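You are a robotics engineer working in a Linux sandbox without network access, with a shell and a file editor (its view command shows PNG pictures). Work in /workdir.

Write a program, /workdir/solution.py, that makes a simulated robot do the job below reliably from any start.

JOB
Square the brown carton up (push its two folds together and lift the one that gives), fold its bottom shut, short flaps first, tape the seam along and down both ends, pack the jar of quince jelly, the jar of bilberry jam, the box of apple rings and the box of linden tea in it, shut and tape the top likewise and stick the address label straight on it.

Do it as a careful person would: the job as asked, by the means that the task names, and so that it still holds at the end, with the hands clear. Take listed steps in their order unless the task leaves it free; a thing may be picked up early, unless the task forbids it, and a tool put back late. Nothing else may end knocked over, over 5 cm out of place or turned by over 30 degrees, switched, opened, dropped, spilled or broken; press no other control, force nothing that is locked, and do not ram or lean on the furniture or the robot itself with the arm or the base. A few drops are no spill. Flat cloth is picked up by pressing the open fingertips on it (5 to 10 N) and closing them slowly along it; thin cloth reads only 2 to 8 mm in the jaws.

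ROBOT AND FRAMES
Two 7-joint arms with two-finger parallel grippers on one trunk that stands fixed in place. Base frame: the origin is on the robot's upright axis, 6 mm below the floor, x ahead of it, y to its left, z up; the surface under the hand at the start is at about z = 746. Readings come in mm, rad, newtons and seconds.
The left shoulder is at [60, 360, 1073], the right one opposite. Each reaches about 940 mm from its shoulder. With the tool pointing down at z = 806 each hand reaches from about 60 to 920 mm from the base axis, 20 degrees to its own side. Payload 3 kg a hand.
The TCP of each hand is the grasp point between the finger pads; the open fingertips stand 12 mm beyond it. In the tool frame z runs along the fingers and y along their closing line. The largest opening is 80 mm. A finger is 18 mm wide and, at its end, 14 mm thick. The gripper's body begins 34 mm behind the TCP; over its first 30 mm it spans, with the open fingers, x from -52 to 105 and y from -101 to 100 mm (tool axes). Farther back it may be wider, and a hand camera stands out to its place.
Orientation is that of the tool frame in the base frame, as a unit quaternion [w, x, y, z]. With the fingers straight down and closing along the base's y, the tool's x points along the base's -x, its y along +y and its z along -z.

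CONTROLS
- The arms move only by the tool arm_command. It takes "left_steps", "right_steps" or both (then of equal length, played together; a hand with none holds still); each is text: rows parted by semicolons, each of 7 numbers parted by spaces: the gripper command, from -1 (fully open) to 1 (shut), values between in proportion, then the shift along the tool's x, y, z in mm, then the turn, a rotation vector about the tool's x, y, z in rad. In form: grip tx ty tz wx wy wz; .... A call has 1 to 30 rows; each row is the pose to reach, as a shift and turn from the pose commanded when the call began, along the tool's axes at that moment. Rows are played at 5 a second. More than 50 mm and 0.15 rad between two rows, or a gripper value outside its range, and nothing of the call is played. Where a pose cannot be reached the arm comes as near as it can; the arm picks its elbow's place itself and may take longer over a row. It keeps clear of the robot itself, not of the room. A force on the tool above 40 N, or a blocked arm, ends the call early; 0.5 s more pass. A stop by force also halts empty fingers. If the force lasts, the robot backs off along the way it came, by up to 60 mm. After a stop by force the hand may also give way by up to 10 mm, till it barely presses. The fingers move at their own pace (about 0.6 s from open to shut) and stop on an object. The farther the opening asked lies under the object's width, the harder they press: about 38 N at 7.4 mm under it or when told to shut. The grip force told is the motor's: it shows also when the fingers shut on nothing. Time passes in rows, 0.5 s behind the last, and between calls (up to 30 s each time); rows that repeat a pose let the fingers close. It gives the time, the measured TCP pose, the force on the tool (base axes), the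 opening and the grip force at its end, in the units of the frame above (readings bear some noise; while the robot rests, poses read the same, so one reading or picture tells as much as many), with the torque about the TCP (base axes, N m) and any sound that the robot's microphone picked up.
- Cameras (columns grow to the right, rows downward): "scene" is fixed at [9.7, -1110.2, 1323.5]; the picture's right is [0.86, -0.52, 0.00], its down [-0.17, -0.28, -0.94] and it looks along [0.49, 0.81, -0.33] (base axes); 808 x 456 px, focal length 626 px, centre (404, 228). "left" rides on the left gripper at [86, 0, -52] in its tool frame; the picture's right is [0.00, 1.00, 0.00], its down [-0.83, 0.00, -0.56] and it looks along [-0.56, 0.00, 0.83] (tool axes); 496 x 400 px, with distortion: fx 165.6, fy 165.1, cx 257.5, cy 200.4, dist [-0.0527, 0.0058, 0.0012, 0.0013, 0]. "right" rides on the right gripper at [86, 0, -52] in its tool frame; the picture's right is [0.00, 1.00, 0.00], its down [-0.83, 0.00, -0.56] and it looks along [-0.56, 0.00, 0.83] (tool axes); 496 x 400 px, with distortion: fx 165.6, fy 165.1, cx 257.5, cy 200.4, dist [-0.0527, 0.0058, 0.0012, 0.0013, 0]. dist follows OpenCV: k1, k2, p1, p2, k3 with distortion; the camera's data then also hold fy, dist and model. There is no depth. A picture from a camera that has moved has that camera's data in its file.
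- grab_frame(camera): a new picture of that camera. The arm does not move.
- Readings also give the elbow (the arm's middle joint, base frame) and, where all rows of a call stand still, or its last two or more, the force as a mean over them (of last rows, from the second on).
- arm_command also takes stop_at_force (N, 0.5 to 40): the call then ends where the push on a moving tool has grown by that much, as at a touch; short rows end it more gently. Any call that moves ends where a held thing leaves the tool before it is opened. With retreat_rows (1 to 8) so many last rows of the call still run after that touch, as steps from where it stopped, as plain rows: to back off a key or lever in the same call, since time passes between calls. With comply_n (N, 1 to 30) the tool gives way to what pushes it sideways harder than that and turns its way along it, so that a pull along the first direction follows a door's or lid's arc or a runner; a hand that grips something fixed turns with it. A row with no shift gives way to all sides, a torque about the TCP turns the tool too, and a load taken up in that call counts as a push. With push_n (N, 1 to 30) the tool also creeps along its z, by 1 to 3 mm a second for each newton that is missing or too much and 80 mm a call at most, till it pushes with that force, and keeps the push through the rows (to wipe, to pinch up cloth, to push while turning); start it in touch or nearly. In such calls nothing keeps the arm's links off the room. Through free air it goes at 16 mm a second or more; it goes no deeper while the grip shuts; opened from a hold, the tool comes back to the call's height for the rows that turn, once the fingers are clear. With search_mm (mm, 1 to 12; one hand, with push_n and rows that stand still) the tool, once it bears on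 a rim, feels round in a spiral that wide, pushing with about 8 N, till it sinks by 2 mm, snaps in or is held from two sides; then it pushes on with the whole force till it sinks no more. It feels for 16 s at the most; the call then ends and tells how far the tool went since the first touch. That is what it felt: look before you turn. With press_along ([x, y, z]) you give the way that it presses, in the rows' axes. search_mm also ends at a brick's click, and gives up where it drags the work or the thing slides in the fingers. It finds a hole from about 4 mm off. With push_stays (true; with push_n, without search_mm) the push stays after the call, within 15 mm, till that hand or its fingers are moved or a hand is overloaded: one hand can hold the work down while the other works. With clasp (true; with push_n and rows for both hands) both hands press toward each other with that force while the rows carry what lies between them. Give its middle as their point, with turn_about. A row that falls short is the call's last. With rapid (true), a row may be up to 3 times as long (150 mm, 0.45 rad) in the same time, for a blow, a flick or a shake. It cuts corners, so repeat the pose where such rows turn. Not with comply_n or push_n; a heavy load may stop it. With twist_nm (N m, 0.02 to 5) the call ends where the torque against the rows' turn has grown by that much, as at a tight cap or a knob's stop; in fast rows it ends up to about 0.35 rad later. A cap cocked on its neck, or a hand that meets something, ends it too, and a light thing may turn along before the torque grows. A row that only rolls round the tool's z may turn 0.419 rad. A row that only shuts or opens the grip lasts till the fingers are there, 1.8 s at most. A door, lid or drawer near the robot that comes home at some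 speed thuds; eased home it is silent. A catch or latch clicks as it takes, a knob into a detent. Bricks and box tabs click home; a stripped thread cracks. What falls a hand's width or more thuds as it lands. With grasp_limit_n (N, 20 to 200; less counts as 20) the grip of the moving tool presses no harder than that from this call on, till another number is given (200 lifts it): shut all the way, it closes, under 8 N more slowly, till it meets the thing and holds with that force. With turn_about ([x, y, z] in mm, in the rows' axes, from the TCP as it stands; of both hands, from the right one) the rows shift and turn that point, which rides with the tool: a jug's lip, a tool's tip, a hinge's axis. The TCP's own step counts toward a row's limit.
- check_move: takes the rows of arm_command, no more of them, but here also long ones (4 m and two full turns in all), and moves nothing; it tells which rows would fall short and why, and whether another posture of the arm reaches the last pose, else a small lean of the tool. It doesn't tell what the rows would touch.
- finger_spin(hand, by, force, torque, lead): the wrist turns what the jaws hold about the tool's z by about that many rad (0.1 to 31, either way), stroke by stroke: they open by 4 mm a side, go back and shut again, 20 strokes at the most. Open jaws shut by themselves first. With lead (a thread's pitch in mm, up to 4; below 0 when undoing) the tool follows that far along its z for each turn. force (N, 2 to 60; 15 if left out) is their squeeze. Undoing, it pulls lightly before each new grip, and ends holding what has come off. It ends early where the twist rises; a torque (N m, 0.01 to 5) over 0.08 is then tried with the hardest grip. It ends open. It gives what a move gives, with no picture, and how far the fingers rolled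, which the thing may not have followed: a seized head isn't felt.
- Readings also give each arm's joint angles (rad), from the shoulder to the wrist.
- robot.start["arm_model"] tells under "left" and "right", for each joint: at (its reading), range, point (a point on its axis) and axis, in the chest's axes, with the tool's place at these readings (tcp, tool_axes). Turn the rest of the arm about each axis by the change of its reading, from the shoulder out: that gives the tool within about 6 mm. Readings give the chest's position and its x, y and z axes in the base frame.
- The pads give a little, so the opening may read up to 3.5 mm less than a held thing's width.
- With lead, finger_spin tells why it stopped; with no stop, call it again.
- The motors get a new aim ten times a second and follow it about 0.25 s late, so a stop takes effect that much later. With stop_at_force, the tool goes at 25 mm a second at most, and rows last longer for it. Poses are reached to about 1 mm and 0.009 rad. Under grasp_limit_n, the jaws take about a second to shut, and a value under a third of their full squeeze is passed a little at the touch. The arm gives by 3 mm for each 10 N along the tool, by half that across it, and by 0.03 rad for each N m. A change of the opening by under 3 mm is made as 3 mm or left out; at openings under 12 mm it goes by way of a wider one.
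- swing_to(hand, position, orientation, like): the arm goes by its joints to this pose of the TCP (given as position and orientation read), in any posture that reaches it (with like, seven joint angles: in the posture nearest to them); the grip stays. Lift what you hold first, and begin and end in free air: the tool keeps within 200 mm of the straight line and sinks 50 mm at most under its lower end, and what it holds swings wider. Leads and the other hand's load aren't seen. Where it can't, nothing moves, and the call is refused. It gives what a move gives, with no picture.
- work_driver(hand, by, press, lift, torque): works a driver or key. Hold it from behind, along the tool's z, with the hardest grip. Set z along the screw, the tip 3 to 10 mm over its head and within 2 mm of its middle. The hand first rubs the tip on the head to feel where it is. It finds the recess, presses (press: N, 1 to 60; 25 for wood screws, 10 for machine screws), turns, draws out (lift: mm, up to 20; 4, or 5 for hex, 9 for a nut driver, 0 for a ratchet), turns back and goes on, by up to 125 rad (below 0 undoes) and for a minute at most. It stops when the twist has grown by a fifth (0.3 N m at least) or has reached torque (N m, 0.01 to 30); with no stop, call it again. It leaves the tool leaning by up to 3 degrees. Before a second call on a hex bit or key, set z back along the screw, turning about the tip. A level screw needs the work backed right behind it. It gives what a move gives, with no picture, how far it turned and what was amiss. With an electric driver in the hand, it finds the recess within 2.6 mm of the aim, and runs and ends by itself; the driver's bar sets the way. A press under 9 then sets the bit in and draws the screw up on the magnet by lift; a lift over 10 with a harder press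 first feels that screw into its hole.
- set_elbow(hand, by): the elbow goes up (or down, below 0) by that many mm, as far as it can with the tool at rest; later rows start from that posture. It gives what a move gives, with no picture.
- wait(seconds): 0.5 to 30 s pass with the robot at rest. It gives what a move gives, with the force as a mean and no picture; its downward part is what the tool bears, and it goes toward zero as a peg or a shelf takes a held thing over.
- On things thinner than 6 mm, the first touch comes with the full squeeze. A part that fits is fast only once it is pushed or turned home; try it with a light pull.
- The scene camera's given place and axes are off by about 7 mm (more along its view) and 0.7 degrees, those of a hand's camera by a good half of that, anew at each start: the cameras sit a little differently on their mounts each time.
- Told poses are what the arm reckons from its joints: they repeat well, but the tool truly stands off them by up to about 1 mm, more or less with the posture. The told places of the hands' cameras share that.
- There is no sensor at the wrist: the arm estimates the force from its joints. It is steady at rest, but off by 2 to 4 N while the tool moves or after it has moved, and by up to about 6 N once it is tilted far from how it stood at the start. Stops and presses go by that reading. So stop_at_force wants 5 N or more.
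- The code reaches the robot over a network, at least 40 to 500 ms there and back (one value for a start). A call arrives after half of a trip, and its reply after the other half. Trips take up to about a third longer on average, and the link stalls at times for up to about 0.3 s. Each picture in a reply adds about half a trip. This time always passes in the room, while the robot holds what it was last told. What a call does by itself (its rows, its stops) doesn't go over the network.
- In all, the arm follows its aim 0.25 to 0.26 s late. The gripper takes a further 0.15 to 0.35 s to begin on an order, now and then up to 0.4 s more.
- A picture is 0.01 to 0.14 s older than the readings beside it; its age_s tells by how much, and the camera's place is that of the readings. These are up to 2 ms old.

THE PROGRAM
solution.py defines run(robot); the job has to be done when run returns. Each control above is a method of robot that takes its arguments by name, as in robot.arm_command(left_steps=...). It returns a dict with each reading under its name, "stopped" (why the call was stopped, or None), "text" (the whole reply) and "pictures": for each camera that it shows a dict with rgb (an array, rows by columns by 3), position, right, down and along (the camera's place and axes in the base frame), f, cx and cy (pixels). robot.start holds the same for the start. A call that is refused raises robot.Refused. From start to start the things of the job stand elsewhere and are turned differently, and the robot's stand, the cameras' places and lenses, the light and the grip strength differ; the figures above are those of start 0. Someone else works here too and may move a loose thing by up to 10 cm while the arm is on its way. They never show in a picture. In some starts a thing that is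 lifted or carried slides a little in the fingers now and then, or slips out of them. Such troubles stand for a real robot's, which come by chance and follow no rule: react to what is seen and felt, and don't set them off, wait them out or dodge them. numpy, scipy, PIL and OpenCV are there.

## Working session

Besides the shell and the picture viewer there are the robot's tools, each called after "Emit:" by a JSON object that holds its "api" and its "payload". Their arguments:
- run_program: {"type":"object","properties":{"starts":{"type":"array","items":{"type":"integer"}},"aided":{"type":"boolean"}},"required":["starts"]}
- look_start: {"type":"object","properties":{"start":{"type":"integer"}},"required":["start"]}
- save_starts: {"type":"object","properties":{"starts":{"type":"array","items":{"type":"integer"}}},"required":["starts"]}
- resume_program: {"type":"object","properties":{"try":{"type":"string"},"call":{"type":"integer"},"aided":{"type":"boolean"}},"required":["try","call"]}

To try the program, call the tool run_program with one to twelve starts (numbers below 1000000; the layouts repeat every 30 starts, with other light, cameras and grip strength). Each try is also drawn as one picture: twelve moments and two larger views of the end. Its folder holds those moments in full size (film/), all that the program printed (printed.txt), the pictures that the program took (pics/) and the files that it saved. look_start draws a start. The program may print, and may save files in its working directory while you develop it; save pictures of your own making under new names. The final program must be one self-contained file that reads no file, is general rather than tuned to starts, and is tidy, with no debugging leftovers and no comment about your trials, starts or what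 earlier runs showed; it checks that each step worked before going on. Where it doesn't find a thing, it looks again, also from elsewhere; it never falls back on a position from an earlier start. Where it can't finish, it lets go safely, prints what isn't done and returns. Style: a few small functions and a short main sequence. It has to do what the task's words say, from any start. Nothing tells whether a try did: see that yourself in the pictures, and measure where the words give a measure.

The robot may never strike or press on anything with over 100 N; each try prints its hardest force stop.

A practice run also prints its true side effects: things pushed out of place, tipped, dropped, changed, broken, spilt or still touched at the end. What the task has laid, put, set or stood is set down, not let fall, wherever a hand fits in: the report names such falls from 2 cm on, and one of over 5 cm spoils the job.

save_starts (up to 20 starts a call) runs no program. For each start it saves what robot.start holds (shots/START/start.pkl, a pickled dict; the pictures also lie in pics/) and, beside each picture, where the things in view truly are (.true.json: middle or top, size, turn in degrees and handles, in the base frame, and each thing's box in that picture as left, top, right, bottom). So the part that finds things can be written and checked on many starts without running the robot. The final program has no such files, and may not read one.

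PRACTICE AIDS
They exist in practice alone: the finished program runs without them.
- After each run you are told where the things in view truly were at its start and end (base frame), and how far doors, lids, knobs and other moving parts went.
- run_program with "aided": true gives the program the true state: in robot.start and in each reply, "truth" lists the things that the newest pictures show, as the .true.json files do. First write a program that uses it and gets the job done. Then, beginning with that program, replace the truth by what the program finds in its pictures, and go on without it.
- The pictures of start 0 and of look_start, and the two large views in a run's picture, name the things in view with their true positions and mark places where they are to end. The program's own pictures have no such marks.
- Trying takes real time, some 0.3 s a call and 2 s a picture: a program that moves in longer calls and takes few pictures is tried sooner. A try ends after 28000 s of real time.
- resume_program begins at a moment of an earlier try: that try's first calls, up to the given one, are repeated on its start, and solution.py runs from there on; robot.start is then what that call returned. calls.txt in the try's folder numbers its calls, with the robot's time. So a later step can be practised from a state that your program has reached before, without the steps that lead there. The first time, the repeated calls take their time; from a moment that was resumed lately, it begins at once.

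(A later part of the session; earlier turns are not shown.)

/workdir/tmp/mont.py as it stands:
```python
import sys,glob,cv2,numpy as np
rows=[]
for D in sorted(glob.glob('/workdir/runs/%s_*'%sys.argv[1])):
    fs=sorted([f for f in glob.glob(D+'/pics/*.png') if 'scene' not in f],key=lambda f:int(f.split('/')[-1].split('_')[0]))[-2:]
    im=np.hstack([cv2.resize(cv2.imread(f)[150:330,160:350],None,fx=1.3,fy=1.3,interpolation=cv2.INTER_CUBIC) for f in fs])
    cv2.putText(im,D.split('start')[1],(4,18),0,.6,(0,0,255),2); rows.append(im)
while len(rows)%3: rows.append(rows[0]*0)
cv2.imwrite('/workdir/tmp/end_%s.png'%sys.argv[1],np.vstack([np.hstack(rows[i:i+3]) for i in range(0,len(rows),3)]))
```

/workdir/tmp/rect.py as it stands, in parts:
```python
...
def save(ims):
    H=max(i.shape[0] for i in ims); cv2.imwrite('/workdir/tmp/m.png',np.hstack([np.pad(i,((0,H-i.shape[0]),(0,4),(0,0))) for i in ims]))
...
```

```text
truly, at the start (base frame, mm): jar of quince jelly middle [572.0, 381.0, 773.0], turned 12.0 degrees; brown carton inside top [616.0, 38.0, 830.0], turned -91.0 degrees; jar of bilberry jam middle [439.0, -158.0, 773.0], turned 94.0 degrees; box of apple rings middle [740.0, -323.0, 762.0], turned -144.0 degrees; box of linden tea middle [469.0, 52.0, 760.0], turned 103.0 degrees; address label middle [769.0, 268.0, 817.0], turned -133.0 degrees; label feeder middle [788.0, 251.0, 779.0], turned -133.0 degrees; brown carton back wall middle [657.0, -133.0, 753.0], turned to 178.0 degrees (shut 90.0, open 0.0); brown carton right wall middle [656.0, -168.0, 747.0], turned to 2.0 degrees (shut 90.0, open 0.0); brown carton back bottom flap middle [563.0, -131.0, 753.0], turned to 0.0 degrees (shut 90.0, open 0.0); brown carton left wall middle [662.0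, 72.0, 750.0], turned to 2.0 degrees (shut 90.0, open 0.0); brown carton right bottom flap middle [566.0, -166.0, 747.0], turned to -0.0 degrees (shut 90.0, open 0.0); brown carton left bottom flap middle [572.0, 74.0, 750.0], turned to 0.0 degrees (shut 90.0, open 0.0); brown carton back top flap middle [751.0, -135.0, 753.0], turned to 0.0 degrees (shut 90.0, open 0.0); brown carton right top flap middle [746.0, -170.0, 747.0], turned to -0.0 degrees (shut 90.0, open 0.0); brown carton left top flap middle [752.0, 70.0, 750.0], turned to 0.0 degrees (shut 90.0, open 0.0)
truly, at the end (base frame, mm): brown carton middle [560.0, 89.0, 794.0], turned 0.0 degrees; address label middle [560.0, 47.0, 847.0], turned -90.0 degrees; brown carton front top flap middle [560.0, 46.0, 845.0], turned to 90.0 degrees (shut 90.0, open 0.0); brown carton back top flap middle [565.0, -42.0, 845.0], turned to 89.9 degrees (shut 90.0, open 0.0); brown carton back wall middle [565.0, -85.0, 794.0], turned to 92.3 degrees (shut 90.0, open 0.0); brown carton left top flap middle [484.0, 4.0, 841.0], turned to 89.7 degrees (shut 90.0, open 0.0); brown carton left wall middle [441.0, 3.0, 794.0], turned to 87.7 degrees (shut 90.0, open 0.0); brown carton right top flap middle [641.0, 0.0, 841.0], turned to 89.7 degrees (shut 90.0, open 0.0); brown carton back bottom flap middle [565.0, -42.0, 744.0], turned to 90.0 degrees (shut 90.0, open 0.0); blue tape gun middle [660.0, -510.0, 771.0], turned 11.0 degrees; label feeder middle [788.0, 251.0, 779.0], turned -133.0 degrees
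truly, parts that move: brown carton back wall turns from 90 (shut) to 0 (open) degrees: 178 at the start, 85.5 to 178 on the way, 92.3 at the end; brown carton right wall turns from 90 (shut) to 0 (open) degrees: 2 at the start, 2 to 94.5 on the way, 87.7 at the end; brown carton back bottom flap turns from 90 (shut) to 0 (open) degrees: 0 at the start, -1.5 to 90.3 on the way, 90 at the end; brown carton left wall turns from 90 (shut) to 0 (open) degrees: 2 at the start, 2 to 94.5 on the way, 87.7 at the end; brown carton right bottom flap turns from 90 (shut) to 0 (open) degrees: -0 at the start, -0 to 90 on the way, 89.7 at the end; brown carton left bottom flap turns from 90 (shut) to 0 (open) degrees: 0 at the start, 0 to 90 on the way, 89.7 at the end; brown carton back top flap turns from 90 (shut) to 0 (open) degrees: 0 at the start, 0 to 90.3 on the way, 89.9 at the end; brown carton right top flap turns from 90 (shut) to 0 (open) degrees: -0 at the start, -0 to 93.2 on the way, 89.7 at the end
The carton is packed, taped and labelled.

start 277789: the program ran to its end; ended at 1232 s after 601 calls; force stops 0; side effects: none; picture: runs/116_start277789/film.png
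truly, at the start (base frame, mm): brown carton middle [485.0, 62.0, 735.0], turned -88.0 degrees; jar of quince jelly middle [327.0, 259.0, 765.0], turned 126.0 degrees; brown carton inside top [440.0, 61.0, 822.0], turned -88.0 degrees; jar of bilberry jam middle [518.0, -306.0, 765.0], turned -172.0 degrees; box of apple rings middle [599.0, -288.0, 754.0], turned 12.0 degrees; box of linden tea middle [373.0, 360.0, 752.0], turned -141.0 degrees; address label middle [614.0, 296.0, 809.0], turned -88.0 degrees; label feeder middle [639.0, 297.0, 771.0], turned -88.0 degrees; brown carton back wall middle [490.0, -108.0, 745.0], turned to 178.0 degrees (shut 90.0, open 0.0); brown carton right wall middle [490.0, -143.0, 738.0], turned to 2.0 degrees (shut 90.0, open 0.0); brown carton back top flap middle [583.0, -105.0, 745.0], turned to 0.0 degrees (shut 90.0, open 0.0); brown carton left wall middle [484.0, 97.0, 742.0], turned to 2.0 degrees (shut 90.0, open 0.0); brown carton left top flap middle [574.0, 100.0, 742.0], turned to 0.0 degrees (shut 90.0, open 0.0); brown carton back bottom flap middle [396.0, -110.0, 745.0], turned to 0.0 degrees (shut 90.0, open 0.0); brown carton right bottom flap middle [401.0, -145.0, 738.0], turned to -0.0 degrees (shut 90.0, open 0.0); brown carton left bottom flap middle [394.0, 95.0, 742.0], turned to 0.0 degrees (shut 90.0, open 0.0)
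truly, at the end (base frame, mm): brown carton middle [471.0, 39.0, 786.0], turned 0.0 degrees; address label middle [477.0, -3.0, 839.0], turned -90.0 degrees; brown carton back top flap middle [478.0, -91.0, 837.0], turned to 89.9 degrees (shut 90.0, open 0.0); brown carton back wall middle [478.0, -134.0, 786.0], turned to 92.3 degrees (shut 90.0, open 0.0); label feeder middle [639.0, 297.0, 771.0], turned -88.0 degrees; brown carton right top flap middle [553.0, -49.0, 833.0], turned to 89.7 degrees (shut 90.0, open 0.0); brown carton left top flap middle [396.0, -46.0, 833.0], turned to 89.7 degrees (shut 90.0, open 0.0); blue tape gun middle [544.0, -433.0, 763.0], turned 7.0 degrees; brown carton front top flap middle [471.0, -4.0, 837.0], turned to 90.0 degrees (shut 90.0, open 0.0); brown carton back bottom flap middle [478.0, -91.0, 735.0], turned to 90.0 degrees (shut 90.0, open 0.0); brown carton left wall middle [353.0, -48.0, 786.0], turned to 87.7 degrees (shut 90.0, open 0.0); brown carton right wall middle [596.0, -48.0, 786.0], turned to 87.7 degrees (shut 90.0, open 0.0); brown carton front bottom flap middle [471.0, -4.0, 735.0], turned to 90.0 degrees (shut 90.0, open 0.0)
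truly, parts that move: brown carton back wall turns from 90 (shut) to 0 (open) degrees: 178 at the start, 84.7 to 178 on the way, 92.3 at the end; brown carton right wall turns from 90 (shut) to 0 (open) degrees: 2 at the start, 2 to 95.3 on the way, 87.7 at the end; brown carton back top flap turns from 90 (shut) to 0 (open) degrees: 0 at the start, -1 to 90.3 on the way, 89.9 at the end; brown carton left wall turns from 90 (shut) to 0 (open) degrees: 2 at the start, 2 to 95.3 on the way, 87.7 at the end; brown carton left top flap turns from 90 (shut) to 0 (open) degrees: 0 at the start, 0 to 92.8 on the way, 89.7 at the end; brown carton back bottom flap turns from 90 (shut) to 0 (open) degrees: 0 at the start, -1.5 to 90.3 on the way, 90 at the end; brown carton right bottom flap turns from 90 (shut) to 0 (open) degrees: -0 at the start, -0 to 92.8 on the way, 89.7 at the end; brown carton left bottom flap turns from 90 (shut) to 0 (open) degrees: 0 at the start, 0 to 90 on the way, 89.7 at the end
The carton is packed, taped and labelled.

start 288890: the program ran to its end; ended at 1286 s after 632 calls; force stops 0; side effects: none; picture: runs/116_start288890/film.png
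truly, at the start (base frame, mm): jar of quince jelly middle [476.0, 442.0, 764.0], turned -51.0 degrees; brown carton inside top [441.0, 89.0, 821.0], turned -89.0 degrees; jar of bilberry jam middle [548.0, -239.0, 764.0], turned 100.0 degrees; box of apple rings middle [337.0, -258.0, 753.0], turned 111.0 degrees; box of linden tea middle [480.0, 304.0, 751.0], turned 47.0 degrees; address label middle [623.0, 317.0, 808.0], turned -82.0 degrees; brown carton back top flap middle [582.0, -79.0, 744.0], turned to 0.0 degrees (shut 90.0, open 0.0); leaflet middle [771.0, 18.0, 866.0], turned -97.0 degrees; brown carton right wall middle [488.0, -116.0, 738.0], turned to 2.0 degrees (shut 90.0, open 0.0); brown carton back wall middle [488.0, -80.0, 744.0], turned to 178.0 degrees (shut 90.0, open 0.0); blue tape gun middle [574.0, -406.0, 762.0], turned 19.0 degrees; brown carton right bottom flap middle [399.0, -117.0, 738.0], turned to -0.0 degrees (shut 90.0, open 0.0); brown carton back bottom flap middle [394.0, -82.0, 744.0], turned to 0.0 degrees (shut 90.0, open 0.0); brown carton front top flap middle [579.0, 91.0, 735.0], turned to 0.0 degrees (shut 90.0, open 0.0); label feeder middle [649.0, 321.0, 770.0], turned -82.0 degrees; brown carton left top flap middle [575.0, 126.0, 742.0], turned to 0.0 degrees (shut 90.0, open 0.0)
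truly, at the end (base frame, mm): brown carton middle [487.0, 59.0, 785.0], turned 0.0 degrees; address label middle [492.0, 16.0, 838.0], turned -89.0 degrees; brown carton back top flap middle [494.0, -71.0, 836.0], turned to 89.9 degrees (shut 90.0, open 0.0); brown carton back wall middle [494.0, -114.0, 785.0], turned to 92.3 degrees (shut 90.0, open 0.0); label feeder middle [649.0, 321.0, 770.0], turned -82.0 degrees; blue tape gun middle [583.0, -404.0, 762.0], turned 19.0 degrees; brown carton left top flap middle [411.0, -26.0, 832.0], turned to 89.7 degrees (shut 90.0, open 0.0); brown carton front top flap middle [487.0, 16.0, 836.0], turned to 90.0 degrees (shut 90.0, open 0.0); brown carton right top flap middle [569.0, -29.0, 832.0], turned to 89.7 degrees (shut 90.0, open 0.0); brown carton left wall middle [368.0, -28.0, 785.0], turned to 87.7 degrees (shut 90.0, open 0.0); brown carton back bottom flap middle [494.0, -71.0, 735.0], turned to 90.0 degrees (shut 90.0, open 0.0); brown carton right wall middle [612.0, -27.0, 785.0], turned to 87.7 degrees (shut 90.0, open 0.0); brown carton front bottom flap middle [487.0, 16.0, 735.0], turned to 90.0 degrees (shut 90.0, open 0.0)
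truly, parts that move: brown carton back top flap turns from 90 (shut) to 0 (open) degrees: 0 at the start, -0.6 to 90.3 on the way, 89.9 at the end; brown carton right wall turns from 90 (shut) to 0 (open) degrees: 2 at the start, 2 to 95 on the way, 87.7 at the end; brown carton back wall turns from 90 (shut) to 0 (open) degrees: 178 at the start, 85 to 178 on the way, 92.3 at the end; brown carton right bottom flap turns from 90 (shut) to 0 (open) degrees: -0 at the start, -0 to 91.1 on the way, 89.7 at the end; brown carton back bottom flap turns from 90 (shut) to 0 (open) degrees: 0 at the start, -1.5 to 90.3 on the way, 90 at the end; brown carton front top flap turns from 90 (shut) to 0 (open) degrees: 0 at the start, 0 to 90.3 on the way, 90 at the end; brown carton left top flap turns from 90 (shut) to 0 (open) degrees: 0 at the start, 0 to 91.8 on the way, 89.7 at the end; brown carton left wall turns from 90 (shut) to 0 (open) degrees: 2 at the start, 2 to 95 on the way, 87.7 at the end
The carton is packed, taped and labelled.

start 300021: the program ran to its end; ended at 1253 s after 617 calls; force stops 0; side effects: none; picture: runs/116_start300021/film.png
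truly, at the start (base frame, mm): jar of quince jelly middle [436.0, 308.0, 773.0], turned 138.0 degrees; brown carton inside top [474.0, 58.0, 830.0], turned -95.0 degrees; jar of bilberry jam middle [519.0, -285.0, 773.0], turned -165.0 degrees; box of apple rings middle [379.0, -296.0, 762.0], turned -99.0 degrees; box of linden tea middle [500.0, 223.0, 760.0], turned -88.0 degrees; address label middle [672.0, 272.0, 817.0], turned -95.0 degrees; brown carton right top flap middle [591.0, -158.0, 746.0], turned to -0.0 degrees (shut 90.0, open 0.0); brown carton back top flap middle [598.0, -123.0, 753.0], turned to 0.0 degrees (shut 90.0, open 0.0); brown carton right wall middle [501.0, -151.0, 746.0], turned to 2.0 degrees (shut 90.0, open 0.0); brown carton left wall middle [521.0, 89.0, 750.0], turned to 2.0 degrees (shut 90.0, open 0.0); brown carton back wall middle [504.0, -116.0, 753.0], turned to 178.0 degrees (shut 90.0, open 0.0); brown carton left bottom flap middle [432.0, 96.0, 750.0], turned to 0.0 degrees (shut 90.0, open 0.0); blue tape gun middle [510.0, -445.0, 771.0], turned 0.0 degrees; label feeder middle [698.0, 270.0, 779.0], turned -95.0 degrees; brown carton left top flap middle [611.0, 81.0, 750.0], turned to 0.0 degrees (shut 90.0, open 0.0); leaflet middle [894.0, -113.0, 874.0], turned -95.0 degrees
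truly, at the end (base frame, mm): brown carton middle [477.0, 89.0, 794.0], turned 0.0 degrees; address label middle [477.0, 45.0, 847.0], turned -90.0 degrees; brown carton front top flap middle [477.0, 46.0, 845.0], turned to 89.8 degrees (shut 90.0, open 0.0); brown carton back top flap middle [485.0, -41.0, 845.0], turned to 89.7 degrees (shut 90.0, open 0.0); blue tape gun middle [518.0, -444.0, 771.0], turned 1.0 degrees; brown carton back wall middle [485.0, -85.0, 794.0], turned to 92.3 degrees (shut 90.0, open 0.0); label feeder middle [698.0, 270.0, 779.0], turned -95.0 degrees; brown carton left top flap middle [402.0, 3.0, 841.0], turned to 89.7 degrees (shut 90.0, open 0.0); brown carton right top flap middle [560.0, 1.0, 841.0], turned to 89.7 degrees (shut 90.0, open 0.0); brown carton left wall middle [359.0, 1.0, 794.0], turned to 87.7 degrees (shut 90.0, open 0.0); brown carton right wall middle [603.0, 3.0, 794.0], turned to 87.7 degrees (shut 90.0, open 0.0)
truly, parts that move: brown carton right top flap turns from 90 (shut) to 0 (open) degrees: -0 at the start, -0 to 93.7 on the way, 89.7 at the end; brown carton back top flap turns from 90 (shut) to 0 (open) degrees: 0 at the start, -0.3 to 90.3 on the way, 89.7 at the end; brown carton right wall turns from 90 (shut) to 0 (open) degrees: 2 at the start, 2 to 94.7 on the way, 87.7 at the end; brown carton left wall turns from 90 (shut) to 0 (open) degrees: 2 at the start, 2 to 94.8 on the way, 87.7 at the end; brown carton back wall turns from 90 (shut) to 0 (open) degrees: 178 at the start, 85.3 to 178 on the way, 92.3 at the end; brown carton left bottom flap turns from 90 (shut) to 0 (open) degrees: 0 at the start, 0 to 90 on the way, 89.7 at the end; brown carton left top flap turns from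 90 (shut) to 0 (open) degrees: 0 at the start, 0 to 91.3 on the way, 89.7 at the end; brown carton front top flap turns from 90 (shut) to 0 (open) degrees: 0 at the start, 0 to 90.3 on the way, 89.8 at the end
The carton is packed, taped and labelled.

start 311122: the program ran to its end; ended at 1318 s after 602 calls; force stops 0; side effects: none; picture: runs/116_start311122/film.png
truly, at the start (base frame, mm): brown carton middle [530.0, 43.0, 749.0], turned -93.0 degrees; jar of quince jelly middle [423.0, 295.0, 778.0], turned 111.0 degrees; brown carton inside top [486.0, 45.0, 836.0], turned -93.0 degrees; jar of bilberry jam middle [535.0, -299.0, 778.0], turned -97.0 degrees; box of apple rings middle [391.0, -293.0, 767.0], turned -108.0 degrees; box of linden tea middle [551.0, 348.0, 765.0], turned -110.0 degrees; address label middle [705.0, 192.0, 822.0], turned -64.0 degrees; brown carton back wall middle [520.0, -127.0, 759.0], turned to 178.0 degrees (shut 90.0, open 0.0); brown carton back top flap middle [614.0, -133.0, 759.0], turned to 0.0 degrees (shut 90.0, open 0.0); brown carton right wall middle [518.0, -162.0, 752.0], turned to 2.0 degrees (shut 90.0, open 0.0); brown carton right top flap middle [607.0, -168.0, 752.0], turned to -0.0 degrees (shut 90.0, open 0.0); brown carton back bottom flap middle [426.0, -121.0, 759.0], turned to 0.0 degrees (shut 90.0, open 0.0); brown carton right bottom flap middle [428.0, -157.0, 752.0], turned to -0.0 degrees (shut 90.0, open 0.0); label feeder middle [728.0, 203.0, 785.0], turned -64.0 degrees; brown carton left bottom flap middle [443.0, 83.0, 756.0], turned to 0.0 degrees (shut 90.0, open 0.0); brown carton left wall middle [532.0, 78.0, 756.0], turned to 2.0 degrees (shut 90.0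, open 0.0)
truly, at the end (base frame, mm): brown carton middle [498.0, 89.0, 800.0], turned 0.0 degrees; address label middle [503.0, 45.0, 852.0], turned -89.0 degrees; brown carton front top flap middle [499.0, 46.0, 850.0], turned to 90.0 degrees (shut 90.0, open 0.0); brown carton back top flap middle [506.0, -41.0, 850.0], turned to 89.9 degrees (shut 90.0, open 0.0); brown carton back wall middle [506.0, -84.0, 800.0], turned to 92.3 degrees (shut 90.0, open 0.0); brown carton left top flap middle [423.0, 4.0, 847.0], turned to 89.7 degrees (shut 90.0, open 0.0); blue tape gun middle [624.0, -450.0, 776.0], turned -5.0 degrees; brown carton right top flap middle [581.0, 1.0, 847.0], turned to 89.7 degrees (shut 90.0, open 0.0); label feeder middle [728.0, 203.0, 785.0], turned -64.0 degrees; brown carton left wall middle [380.0, 2.0, 800.0], turned to 87.7 degrees (shut 90.0, open 0.0); brown carton back bottom flap middle [506.0, -41.0, 749.0], turned to 90.0 degrees (shut 90.0, open 0.0); brown carton right wall middle [624.0, 3.0, 800.0], turned to 87.7 degrees (shut 90.0, open 0.0)
truly, parts that move: brown carton back wall turns from 90 (shut) to 0 (open) degrees: 178 at the start, 87.1 to 178 on the way, 92.3 at the end; brown carton back top flap turns from 90 (shut) to 0 (open) degrees: 0 at the start, -0.2 to 90.3 on the way, 89.9 at the end; brown carton right wall turns from 90 (shut) to 0 (open) degrees: 2 at the start, 2 to 92.9 on the way, 87.7 at the end; brown carton right top flap turns from 90 (shut) to 0 (open) degrees: -0 at the start, -0 to 93.8 on the way, 89.7 at the end; brown carton back bottom flap turns from 90 (shut) to 0 (open) degrees: 0 at the start, -1.5 to 90.3 on the way, 90 at the end; brown carton right bottom flap turns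 from 90 (shut) to 0 (open) degrees: -0 at the start, -0 to 90.9 on the way, 89.7 at the end; brown carton left bottom flap turns from 90 (shut) to 0 (open) degrees: 0 at the start, 0 to 90 on the way, 89.7 at the end; brown carton left wall turns from 90 (shut) to 0 (open) degrees: 2 at the start, 2 to 92.9 on the way, 87.7 at the end
The carton is packed, taped and labelled.

start 322228: the program ran to its end; ended at 1445 s after 709 calls; force stops 0; side effects: none; picture: runs/116_start322228/film.png
truly, at the start (base frame, mm): jar of quince jelly middle [324.0, 390.0, 778.0], turned -41.0 degrees; brown carton inside top [481.0, 112.0, 836.0], turned -120.0 degrees; jar of bilberry jam middle [474.0, -291.0, 778.0], turned -93.0 degrees; box of apple rings middle [351.0, -273.0, 767.0], turned -68.0 degrees; box of linden tea middle [340.0, 213.0, 765.0], turned -103.0 degrees; address label middle [580.0, 324.0, 822.0], turned -101.0 degrees; brown carton back top flap middle [515.0, -104.0, 759.0], turned to 0.0 degrees (shut 90.0, open 0.0); brown carton back wall middle [434.0, -57.0, 759.0], turned to 178.0 degrees (shut 90.0, open 0.0); brown carton back bottom flap middle [353.0, -9.0, 759.0], turned to 0.0 degrees (shut 90.0, open 0.0); brown carton front top flap middle [601.0, 42.0, 749.0], turned to 0.0 degrees (shut 90.0, open 0.0); brown carton left top flap middle [615.0, 74.0, 756.0], turned to 0.0 degrees (shut 90.0, open 0.0); brown carton left wall middle [538.0, 120.0, 756.0], turned to 2.0 degrees (shut 90.0, open 0.0); label feeder middle [605.0, 319.0, 785.0], turned -101.0 degrees; brown carton front bottom flap middle [439.0, 137.0, 749.0], turned to 0.0 degrees (shut 90.0, open 0.0); leaflet middle [785.0, -63.0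, 880.0], turned -105.0 degrees; brown carton left bottom flap middle [460.0, 165.0, 756.0], turned to 0.0 degrees (shut 90.0, open 0.0)
truly, at the end (base frame, mm): brown carton middle [440.0, 79.0, 800.0], turned 0.0 degrees; address label middle [446.0, 35.0, 852.0], turned -89.0 degrees; label feeder middle [605.0, 319.0, 785.0], turned -101.0 degrees; brown carton back top flap middle [448.0, -51.0, 850.0], turned to 89.9 degrees (shut 90.0, open 0.0); brown carton back wall middle [448.0, -94.0, 800.0], turned to 92.3 degrees (shut 90.0, open 0.0); brown carton front top flap middle [440.0, 36.0, 850.0], turned to 90.0 degrees (shut 90.0, open 0.0); blue tape gun middle [483.0, -460.0, 776.0], turned -22.0 degrees; brown carton right top flap middle [523.0, -9.0, 847.0], turned to 89.7 degrees (shut 90.0, open 0.0); brown carton left top flap middle [365.0, -7.0, 847.0], turned to 89.7 degrees (shut 90.0, open 0.0); brown carton right wall middle [566.0, -7.0, 800.0], turned to 87.7 degrees (shut 90.0, open 0.0); brown carton front bottom flap middle [440.0, 36.0, 749.0], turned to 90.0 degrees (shut 90.0, open 0.0); brown carton left wall middle [322.0, -9.0, 800.0], turned to 87.7 degrees (shut 90.0, open 0.0)
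truly, parts that move: brown carton back top flap turns from 90 (shut) to 0 (open) degrees: 0 at the start, -0.4 to 90.3 on the way, 89.9 at the end; brown carton back wall turns from 90 (shut) to 0 (open) degrees: 178 at the start, 84.9 to 178 on the way, 92.3 at the end; brown carton back bottom flap turns from 90 (shut) to 0 (open) degrees: 0 at the start, -1.5 to 90.3 on the way, 90 at the end; brown carton front top flap turns from 90 (shut) to 0 (open) degrees: 0 at the start, 0 to 90.3 on the way, 90 at the end; brown carton left top flap turns from 90 (shut) to 0 (open) degrees: 0 at the start, 0 to 92 on the way, 89.7 at the end; brown carton left wall turns from 90 (shut) to 0 (open) degrees: 2 at the start, 2 to 95.1 on the way, 87.7 at the end; brown carton front bottom flap turns from 90 (shut) to 0 (open) degrees: 0 at the start, -2.2 to 90.3 on the way, 90 at the end; brown carton left bottom flap turns from 90 (shut) to 0 (open) degrees: 0 at the start, 0 to 90 on the way, 89.7 at the end
The carton is packed, taped and labelled.
```

```bash
cd /workdir; python3 tmp/mont.py 116
```

```text
(no output)
```

View /workdir/tmp/end_116.png

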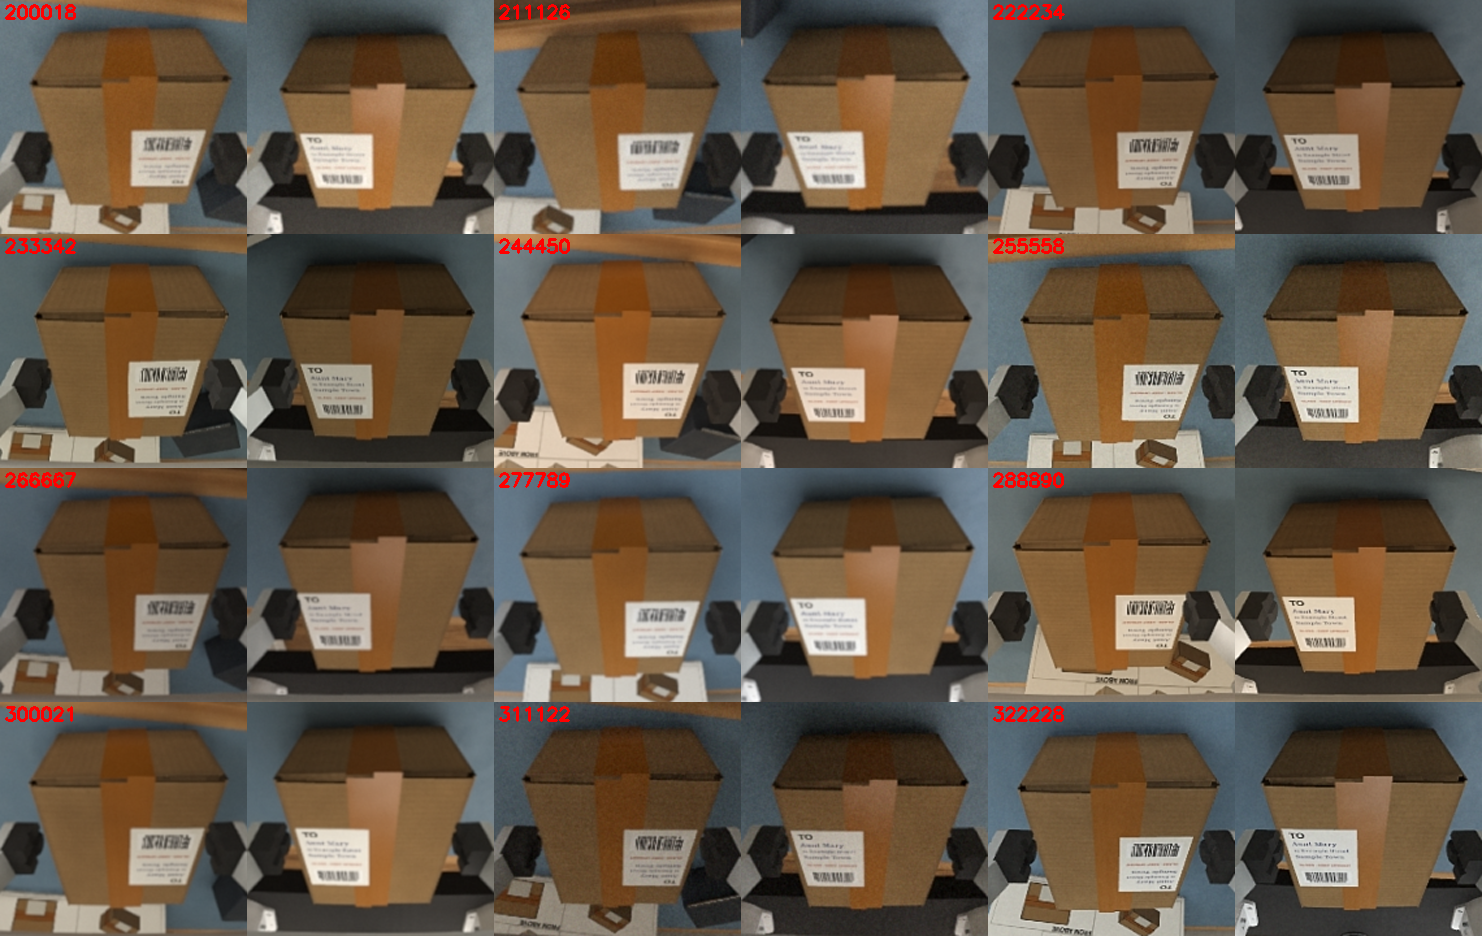

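```bash
cd /workdir && cmp solution.py tmp/solution_116.py && echo same && wc -l solution.py && python3 -m py_compile solution.py && ls runs/116_start255558 && ls runs/116_start255558/film && cat runs/116_start255558/printed.txt && ls runs/116_start255558/pics | wc -l && grep -n "open(\|pickle\|truth\|imwrite\|\.save(" solution.py | head
```

```text
same
1638 solution.py
calls.txt
film
film.png
pics
printed.txt
solution.py
00_0s.png
01_80s.png
02_118s.png
03_196s.png
04_279s.png
05_441s.png
06_617s.png
07_892s.png
08_1043s.png
09_1285s.png
10_1505s.png
11_1784s.png
make_room: stopped in row 1 (right hand): the force on the tool passed its limit at 48 N (the readings are from after the stop); the commanded pose is now the measured one
pack: there was nothing to press on
The carton is packed, taped and labelled.
416
```

View /workdir/runs/116_start255558/film.png

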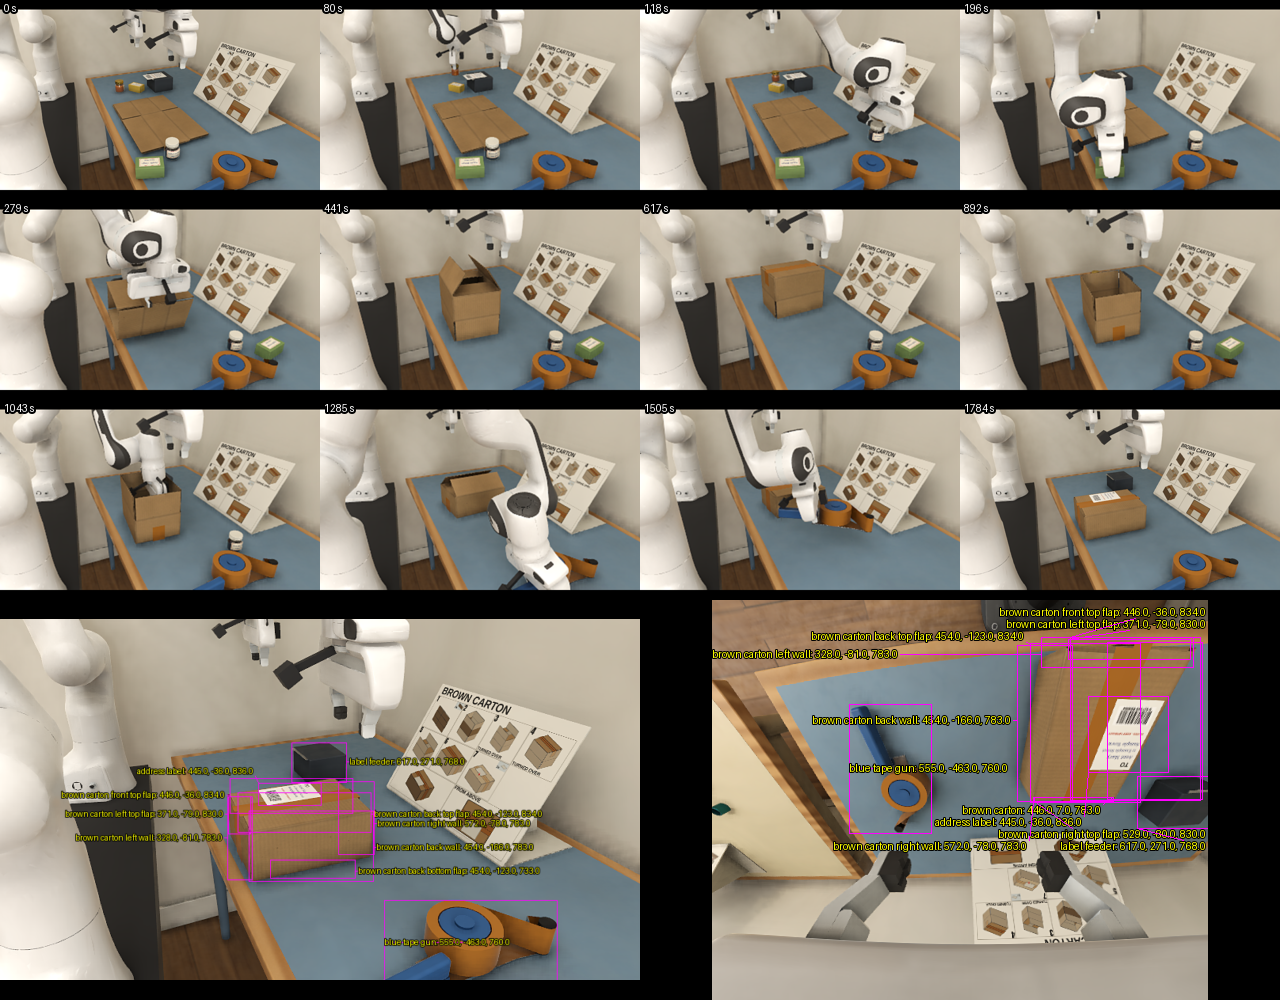

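```bash
cd /workdir/runs/116_start255558 && wc -l calls.txt && head -5 calls.txt | cut -c1-220 && grep -n -i "48 N\|passed its limit\|left the\|slip" calls.txt | cut -c1-260 | head -20; ls pics | grep png | tr '\n' ' '; cd /workdir; grep -n "nothing to press on" solution.py; grep -n "def drag_clear" -A28 solution.py; grep -n "def pack" -A50 solution.py
```

```text
781 calls.txt
1 0.3 s grab_frame
2 0.9 s grab_frame
3 3.0 s arm_command
4 3.4 s grab_frame
5 4.1 s grab_frame
000_left.png 000_right.png 000_scene.png 001_left.png 002_right.png 004_left.png 005_right.png 008_left.png 009_right.png 011_left.png 012_right.png 015_left.png 016_right.png 018_left.png 019_right.png 022_left.png 023_right.png 030_left.png 032_left.png 048_left.png 054_right.png 057_right.png 071_right.png 077_right.png 080_right.png 106_right.png 108_right.png 122_right.png 126_left.png 127_right.png 130_left.png 131_right.png 142_left.png 143_right.png 146_left.png 147_right.png 165_left.png 166_right.png 170_left.png 171_right.png 173_left.png 174_right.png 185_left.png 186_right.png 190_left.png 191_right.png 193_left.png 194_right.png 205_left.png 206_right.png 226_left.png 227_right.png 232_left.png 233_right.png 236_left.png 237_right.png 249_left.png 250_right.png 252_left.png 253_right.png 259_right.png 266_left.png 270_left.png 304_left.png 305_right.png 307_left.png 309_left.png 315_left.png 316_right.png 320_left.png 321_right.png 331_left.png 332_right.png 336_left.png 337_right.png 340_left.png 341_right.png 352_left.png 353_right.png 357_left.png 358_right.png 360_left.png 381_left.png 382_right.png 384_left.png 388_left.png 389_right.png 391_left.png 392_right.png 394_left.png 395_right.png 397_left.png 398_right.png 400_left.png 401_right.png 403_left.png 404_right.png 407_left.png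 408_right.png 413_left.png 420_left.png 422_left.png 428_left.png 429_right.png 445_left.png 446_right.png 448_right.png 450_right.png 455_left.png 456_right.png 472_left.png 473_right.png 475_left.png 477_left.png 484_left.png 485_right.png 487_left.png 488_right.png 490_left.png 491_right.png 493_left.png 494_right.png 496_left.png 497_right.png 500_left.png 501_right.png 503_left.png 504_right.png 509_left.png 511_left.png 516_left.png 517_right.png 527_left.png 528_right.png 530_right.png 532_right.png 537_left.png 538_right.png 551_left.png 552_right.png 554_left.png 555_right.png 566_left.png 567_right.png 569_left.png 570_right.png 582_left.png 583_right.png 601_left.png 602_right.png 607_left.png 608_right.png 611_left.png 612_right.png 623_left.png 624_right.png 626_left.png 627_right.png 632_right.png 640_left.png 643_left.png 672_left.png 673_right.png 675_left.png 676_right.png 678_left.png 679_right.png 681_left.png 682_right.png 684_left.png 685_right.png 687_left.png 688_right.png 690_left.png 691_right.png 705_left.png 706_right.png 708_left.png 709_right.png 711_left.png 712_right.png 714_left.png 715_right.png 717_left.png 718_right.png 720_left.png 721_right.png 723_left.png 724_right.png 729_right.png 744_left.png 745_right.png 747_left.png 749_left.png 755_left.png 756_right.png 759_left.png 760_right.png 772_left.png 773_right.png 775_left.png 776_right.png 781_left.png 788_right.png 817_right.png 819_right.png 839_right.png 841_right.png 562:            raise Failed('there was nothing to press on')
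974:def drag_clear(bench, name, grip):
975-    """Drag a thing under the shut fingertips to where there is room for a grip."""
976-    arms, hand, start = bench.arms, bench.hand_for[name], bench.at[name]
977-    body = apply(start, np.vstack([filled(part.corners, 25) for part in bench.shapes[name]]))
978-    highest = max((part.corners for part in bench.shapes[name]), key=lambda corners: corners[:, 2].max())
979-
980-    def cost(way):
981-        room = bench.room(body + np.linspace(way / 6, way, 6)[:, None], set(bench.at) - {name}).min(1)
982-        tight = np.maximum(0, 6 - room).sum() + max(0, 50 - bench.inset(start[:3, 3] + way))
983-        near = max(0, 380 - reach_to(hand, grip[:3, 3] + way))
984-        return 5 * tight + near + grip_cost(bench, name, shift(*way) @ grip) + norm(way) / 10
985-    way = shift(*min(grid(range(-160, 161, 20), range(-160, 161, 20), (0,)), key=cost))
986-    spot = *highest.mean(0)[:2], highest[:, 2].max()
987-    press = min((start @ tips(spot, turn(Z, yaw) @ DOWN) for yaw in range(0, 360, 30)),
988-                key=lambda pose: grip_cost(bench, name, pose) + grip_cost(bench, name, way @ pose))
989-    arms.opening[hand] = 0
990-    bench.travel({hand: above(press, 12)}, 150)
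991-    arms.lead(hand, press, speed=10)
992-    press = arms.bear([hand], 2.5)[hand]
993-    arms.lead(hand, way @ press, stop_at_force=25)
994-    arms.lead(hand, above(way @ press, 60), speed=50)
995-    bench.at[name] = way @ start
996-
997-
998-def tip_gun(bench):
999-    """Lay the gun over by its roll where it stands on edge: onto its side plate, if there is room."""
1000-    arms, gun = bench.arms, bench.at['tape gun']
1001-
1002-    def room(side):
1471:def pack_box(bench, name):
1472-    """Set a box down with its edge on the far short flap, and push it on to that end of the carton."""
1473-    arms = bench.arms
1474-    hand = stow(bench, name, lambda hand: shift(26, -24 * SIDE[hand]) @ aim(hand, 13))
1475-
1476-    def reach(along, height, lean):
1477-        return bench.at['carton'] @ shift(26, along * SIDE[hand], height) @ aim(hand, lean)
1478-    clear = size_of(bench, name)[2] + 32
1479-    arms.lead(hand, reach(17, clear, -6), speed=50, spin=20)
1480-    arms.grip([hand], 0)
1481-    arms.lead(hand, reach(17, 44, -6), reach(-13, 44, 0), speed=30)
1482-    for gap in (15, 30, 45):
1483-        arms.grip([hand], gap)
1484-    arms.lead(hand, reach(0, 50, 0), reach(0, 220, 0), speed=90)
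1485-
1486-
1487:def pack_jar(bench, name):
1488-    """Stand a jar between the boxes."""
1489-    hand = stow(bench, name, lambda hand: turn(Z, 180 * JARS.index(name)) @ shift(31) @ aim(hand, pitch=-4))
1490-    bench.arms.lead(hand, above(bench.arms.aimed[hand], 140), speed=90)
1491-
1492-
1493:def pack(bench):
1494-    for name in (*BOXES[::-1], *JARS):
1495-        if name in bench.at:
1496-            bench.locate('carton')
1497-            (pack_box if name in BOXES else pack_jar)(bench, name)
1498-    bench.home()
1499-
1500-
1501-# ------------------------------------------------------------------ labelling
1502-
1503-
1504-def smooth_label(bench):
1505-    """Stroke along just over the label on its feeder, so that its free end lies flat if it has been brushed up."""
1506-    arms, feeder = bench.arms, bench.at['feeder']
1507-    arms.opening['left'] = 0
1508-    bench.travel({'left': feeder @ tips((15, 0, 110), DOWN)}, 330)
1509-    arms.lead('left', *(feeder @ tips((along, 0, 83), DOWN) for along in (15, -70)), speed=50)
1510-    arms.lead('left', above(arms.aimed['left'], 30))
1511-    arms.opening['left'] = 80
1512-
1513-
1514-def take_label(bench):
1515-    """Pinch the end that hangs over the feeder, from the side, and peel the label off. Gives the hand's swivel."""
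1516-    arms = bench.arms
1517-    feeder = bench.approach('feeder', lambda: {'left': bench.at['feeder'] @ shift(-20, 0, 200) @ DOWN})
1518-    label = above(feeder, 75.5)
1519-    beside = label @ shift(0, 45, 6)
1520-    swivel = next((angle for angle in range(0, 50, 5) if stretch('left', beside @ label_pinch(angle)) < 695), 50)
1521-    pinch = label_pinch(swivel)
1522-    arms.opening['left'] = 40
1523-    arms.lead('left', beside @ shift(-20, 5, 100) @ pinch, beside @ pinch)
1524-    arms.lead('left', label @ shift(0, 10, 6) @ pinch, label @ pinch, speed=30)
1525-    arms.grip(['left'], 0)
1526-    if arms.gap('left') > 8:
1527-        raise Failed('the fingers have caught the feeder')
1528-    arms.lead('left', above(label, 45) @ pinch, label @ shift(-10, 0, 90) @ pinch, speed=30)
1529-    return swivel
1530-
1531-
1532-def check_label_held(bench, place, pinch):
1533-    """Bring the label over its place, and see from the right hand that it has come along."""
1534-    bench.travel({'left': above(pinch, 40)}, 230)
1535-    bench.travel({'right': place @ shift(60, -20, 240) @ aim('right', pitch=25)})
1536-    if fit(LABEL, bench.look(['right']), place @ shift(0, -2, 42) @ turn(X, 30) @ turn(Y, 13))[1] < .35:
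1537-        raise Failed('the label is not in the hand')
1538-
1539-
1540-def lay_label(bench, place, swivel):
1541-    """Lay the label's free edge on the carton, hold it there while the left hand lets go, and dab it down."""
1542-    arms, aslant = bench.arms, turn(Z, swivel) @ aim('right', 20, 90)
1543-
```

```bash
cd /workdir && for d in runs/116_*; do echo "$d: $(wc -l < $d/calls.txt) calls; $(tail -1 $d/calls.txt | cut -c1-100)"; cat $d/printed.txt | cut -c1-100; done; grep -n "def make_room" -A45 solution.py
```

```text
runs/116_start200018: 673 calls; 673 1661.3 s swing_to
The carton is packed, taped and labelled.
runs/116_start211126: 681 calls; 681 1470.3 s swing_to
The carton is packed, taped and labelled.
runs/116_start222234: 616 calls; 616 1318.2 s swing_to
The carton is packed, taped and labelled.
runs/116_start233342: 671 calls; 671 1486.9 s swing_to
The carton is packed, taped and labelled.
runs/116_start244450: 606 calls; 606 1421.4 s swing_to
The carton is packed, taped and labelled.
runs/116_start255558: 781 calls; 781 1783.6 s swing_to
make_room: stopped in row 1 (right hand): the force on the tool passed its limit at 48 N (the readin
pack: there was nothing to press on
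The carton is packed, taped and labelled.
runs/116_start266667: 632 calls; 632 1427.9 s swing_to
The carton is packed, taped and labelled.
runs/116_start277789: 601 calls; 601 1232.2 s swing_to
The carton is packed, taped and labelled.
runs/116_start288890: 632 calls; 632 1285.7 s swing_to
The carton is packed, taped and labelled.
runs/116_start300021: 617 calls; 617 1253.1 s swing_to
The carton is packed, taped and labelled.
runs/116_start311122: 602 calls; 602 1317.6 s swing_to
The carton is packed, taped and labelled.
runs/116_start322228: 709 calls; 709 1444.9 s swing_to
The carton is packed, taped and labelled.
1154:def make_room(bench):
1155-    """Set aside the goods that stand where the work is to be done, or nearly out of reach."""
1156-    bench.busy = plan(bench)
1157-    for name in sorted(GOODS, key=lambda name: -size_of(bench, name)[2]):
1158-        if bench.room(bench.busy, [name]).min() < 18 or stretch(bench.hand_for[name], choose_grip(bench, name)) > 680:
1159-            bench.home()
1160-            carry(bench, name)
1161-            bench.locate(name)
1162-
1163-
1164-# ------------------------------------------------------------------ erecting and shutting the carton
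1165-
1166-
1167-def slide_flat(bench):
1168-    """Slide the flat carton to its spot under the fingertips of both hands."""
1169-    arms, goal = bench.arms, bench.spots['squaring'] @ inv(FLAT_TO_TUBE)
1170-    for _ in range(5):
1171-        start = bench.locate('carton')
1172-        if apart(start, goal, 200) < 16:
1173-            return
1174-        path = [pose @ inv(start) for pose in slide_path(bench, start, goal) if abs(yaw_of(inv(start) @ pose)) < 110]
1175-        frame = level(*start[:3, 3], -yaw_of(path[-1]) / 2)
1176-        press = both(lambda hand: tips((0, SIDE[hand] * 120, 11), aim(hand, 0, 90)), frame=frame)
1177-        arms.opening = dict.fromkeys(SIDE, 0)
1178-        bench.travel(moved(shift(z=150), press))
1179-        if bench.in_place('carton', bench.look()):
1180-            arms.move(moved(shift(z=12), press))
1181-            arms.move(press, speed=10)
1182-            press = arms.bear(SIDE, 3)
1183-            arms.move(*(moved(change, press) for change in path), speed=90, spin=30)
1184-            bench.at['carton'] = path[-1] @ start
1185-        arms.move(moved(shift(z=30), arms.aimed))
1186-        arms.opening = dict.fromkeys(SIDE, 80)
1187-    raise Failed('the flat carton does not slide to its place')
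1188-
1189-
1190-def square_up(bench):
1191-    """Push the folds together, lift the right one till the walls are square, and tuck a flap in to keep them so."""
1192-    arms = bench.arms
1193-    slide_flat(bench)
1194-    arms.opening = dict.fromkeys(SIDE, 50)
1195-    tube = bench.approach('carton', lambda: both(fold_side, frame=above(bench.at['carton'], 130) @ FLAT_TO_TUBE))
1196-    tube = tube @ FLAT_TO_TUBE
1197-    arms.move(both(fold_side, frame=above(tube, 12)))
1198-    arms.move(both(fold_side, frame=above(tube, -2)), speed=6)
1199-    arms.bear(SIDE, 2.5)
```

```bash
cd /workdir && cat > tmp/m255.py <<'E'
from PIL import Image, ImageDraw
d='runs/116_start255558/pics/'
def mont(names,out,cols=4,w=400,h=322):
    rows=(len(names)+cols-1)//cols
    im=Image.new('RGB',(cols*w,rows*h))
    for i,n in enumerate(names):
        p=Image.open(d+n+'.png').convert('RGB').resize((w,h))
        ImageDraw.Draw(p).text((4,4),n,fill=(255,0,0))
        im.paste(p,((i%cols)*w,(i//cols)*h))
    im.save(out)
mont('054_right 057_right 071_right 077_right 080_right 106_right 108_right 122_right'.split(),'tmp/m255_a.png')
mont('428_left 445_left 472_left 475_left 477_left 484_left 500_left 509_left 511_left 516_left 527_left 538_right 551_left 552_right 554_left 555_right'.split(),'tmp/m255_b.png')
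E
python3 tmp/m255.py; sed -n 70,112p runs/116_start255558/calls.txt | tr '\n' ';'; sed -n 545,566p solution.py
```

```text
70 157.9 s arm_command;71 161.0 s arm_command;72 163.5 s arm_command;73 165.3 s arm_command;74 167.1 s arm_command;75 168.9 s arm_command;76 171.0 s arm_command;77 172.9 s arm_command;78 175.8 s arm_command;79 176.9 s swing_to;80 178.1 s swing_to;81 184.0 s arm_command;82 185.1 s swing_to;83 186.2 s swing_to;84 189.3 s arm_command;85 189.7 s grab_frame;86 192.0 s arm_command;87 192.4 s grab_frame;88 195.9 s arm_command;89 198.4 s arm_command;90 200.7 s arm_command;91 207.9 s arm_command;92 210.9 s arm_command;93 213.0 s arm_command;94 214.9 s arm_command;95 219.0 s arm_command;96 220.1 s swing_to;97 221.2 s swing_to;98 221.6 s grab_frame;99 223.8 s arm_command;100 224.8 s swing_to;101 225.9 s swing_to;102 226.3 s grab_frame;103 227.0 s grab_frame;104 232.7 s arm_command;105 233.1 s grab_frame;106 233.7 s grab_frame;107 236.0 s arm_command;108 238.5 s arm_command;109 239.8 s arm_command;110 241.1 s arm_command;111 244.6 s arm_command;112 245.9 s arm_command;                middle[hand] = shift(*middle[hand][:3, 3]) @ aim(hand, twist=np.mean(twists))
        self.move(start, middle, end, goals)

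    def creep(self, hands, direction, depth, slack):
        """Creep along a direction till each hand is held back by depth: a light, springy press. Tells if it is."""
        gone = 0
        while gone < depth + slack:
            missing = {hand: depth - apply(self.aimed[hand] - self.pose(hand), Z * 12) @ direction for hand in hands}
            if max(map(abs, missing.values())) < .8:
                return True
            self.move({hand: shift(*direction * missing[hand]) @ self.aimed[hand] for hand in hands}, speed=15)
            gone += max(map(abs, missing.values()))
        return False

    def bear(self, hands, depth, slack=12):
        """Bear down lightly on what is under the fingertips. Gives the poses that do so."""
        if not self.creep(hands, -Z, depth, slack):
            raise Failed('there was nothing to press on')
        return {hand: self.aimed[hand] for hand in hands}


# ------------------------------------------------------------------ the table and what stands on it
```

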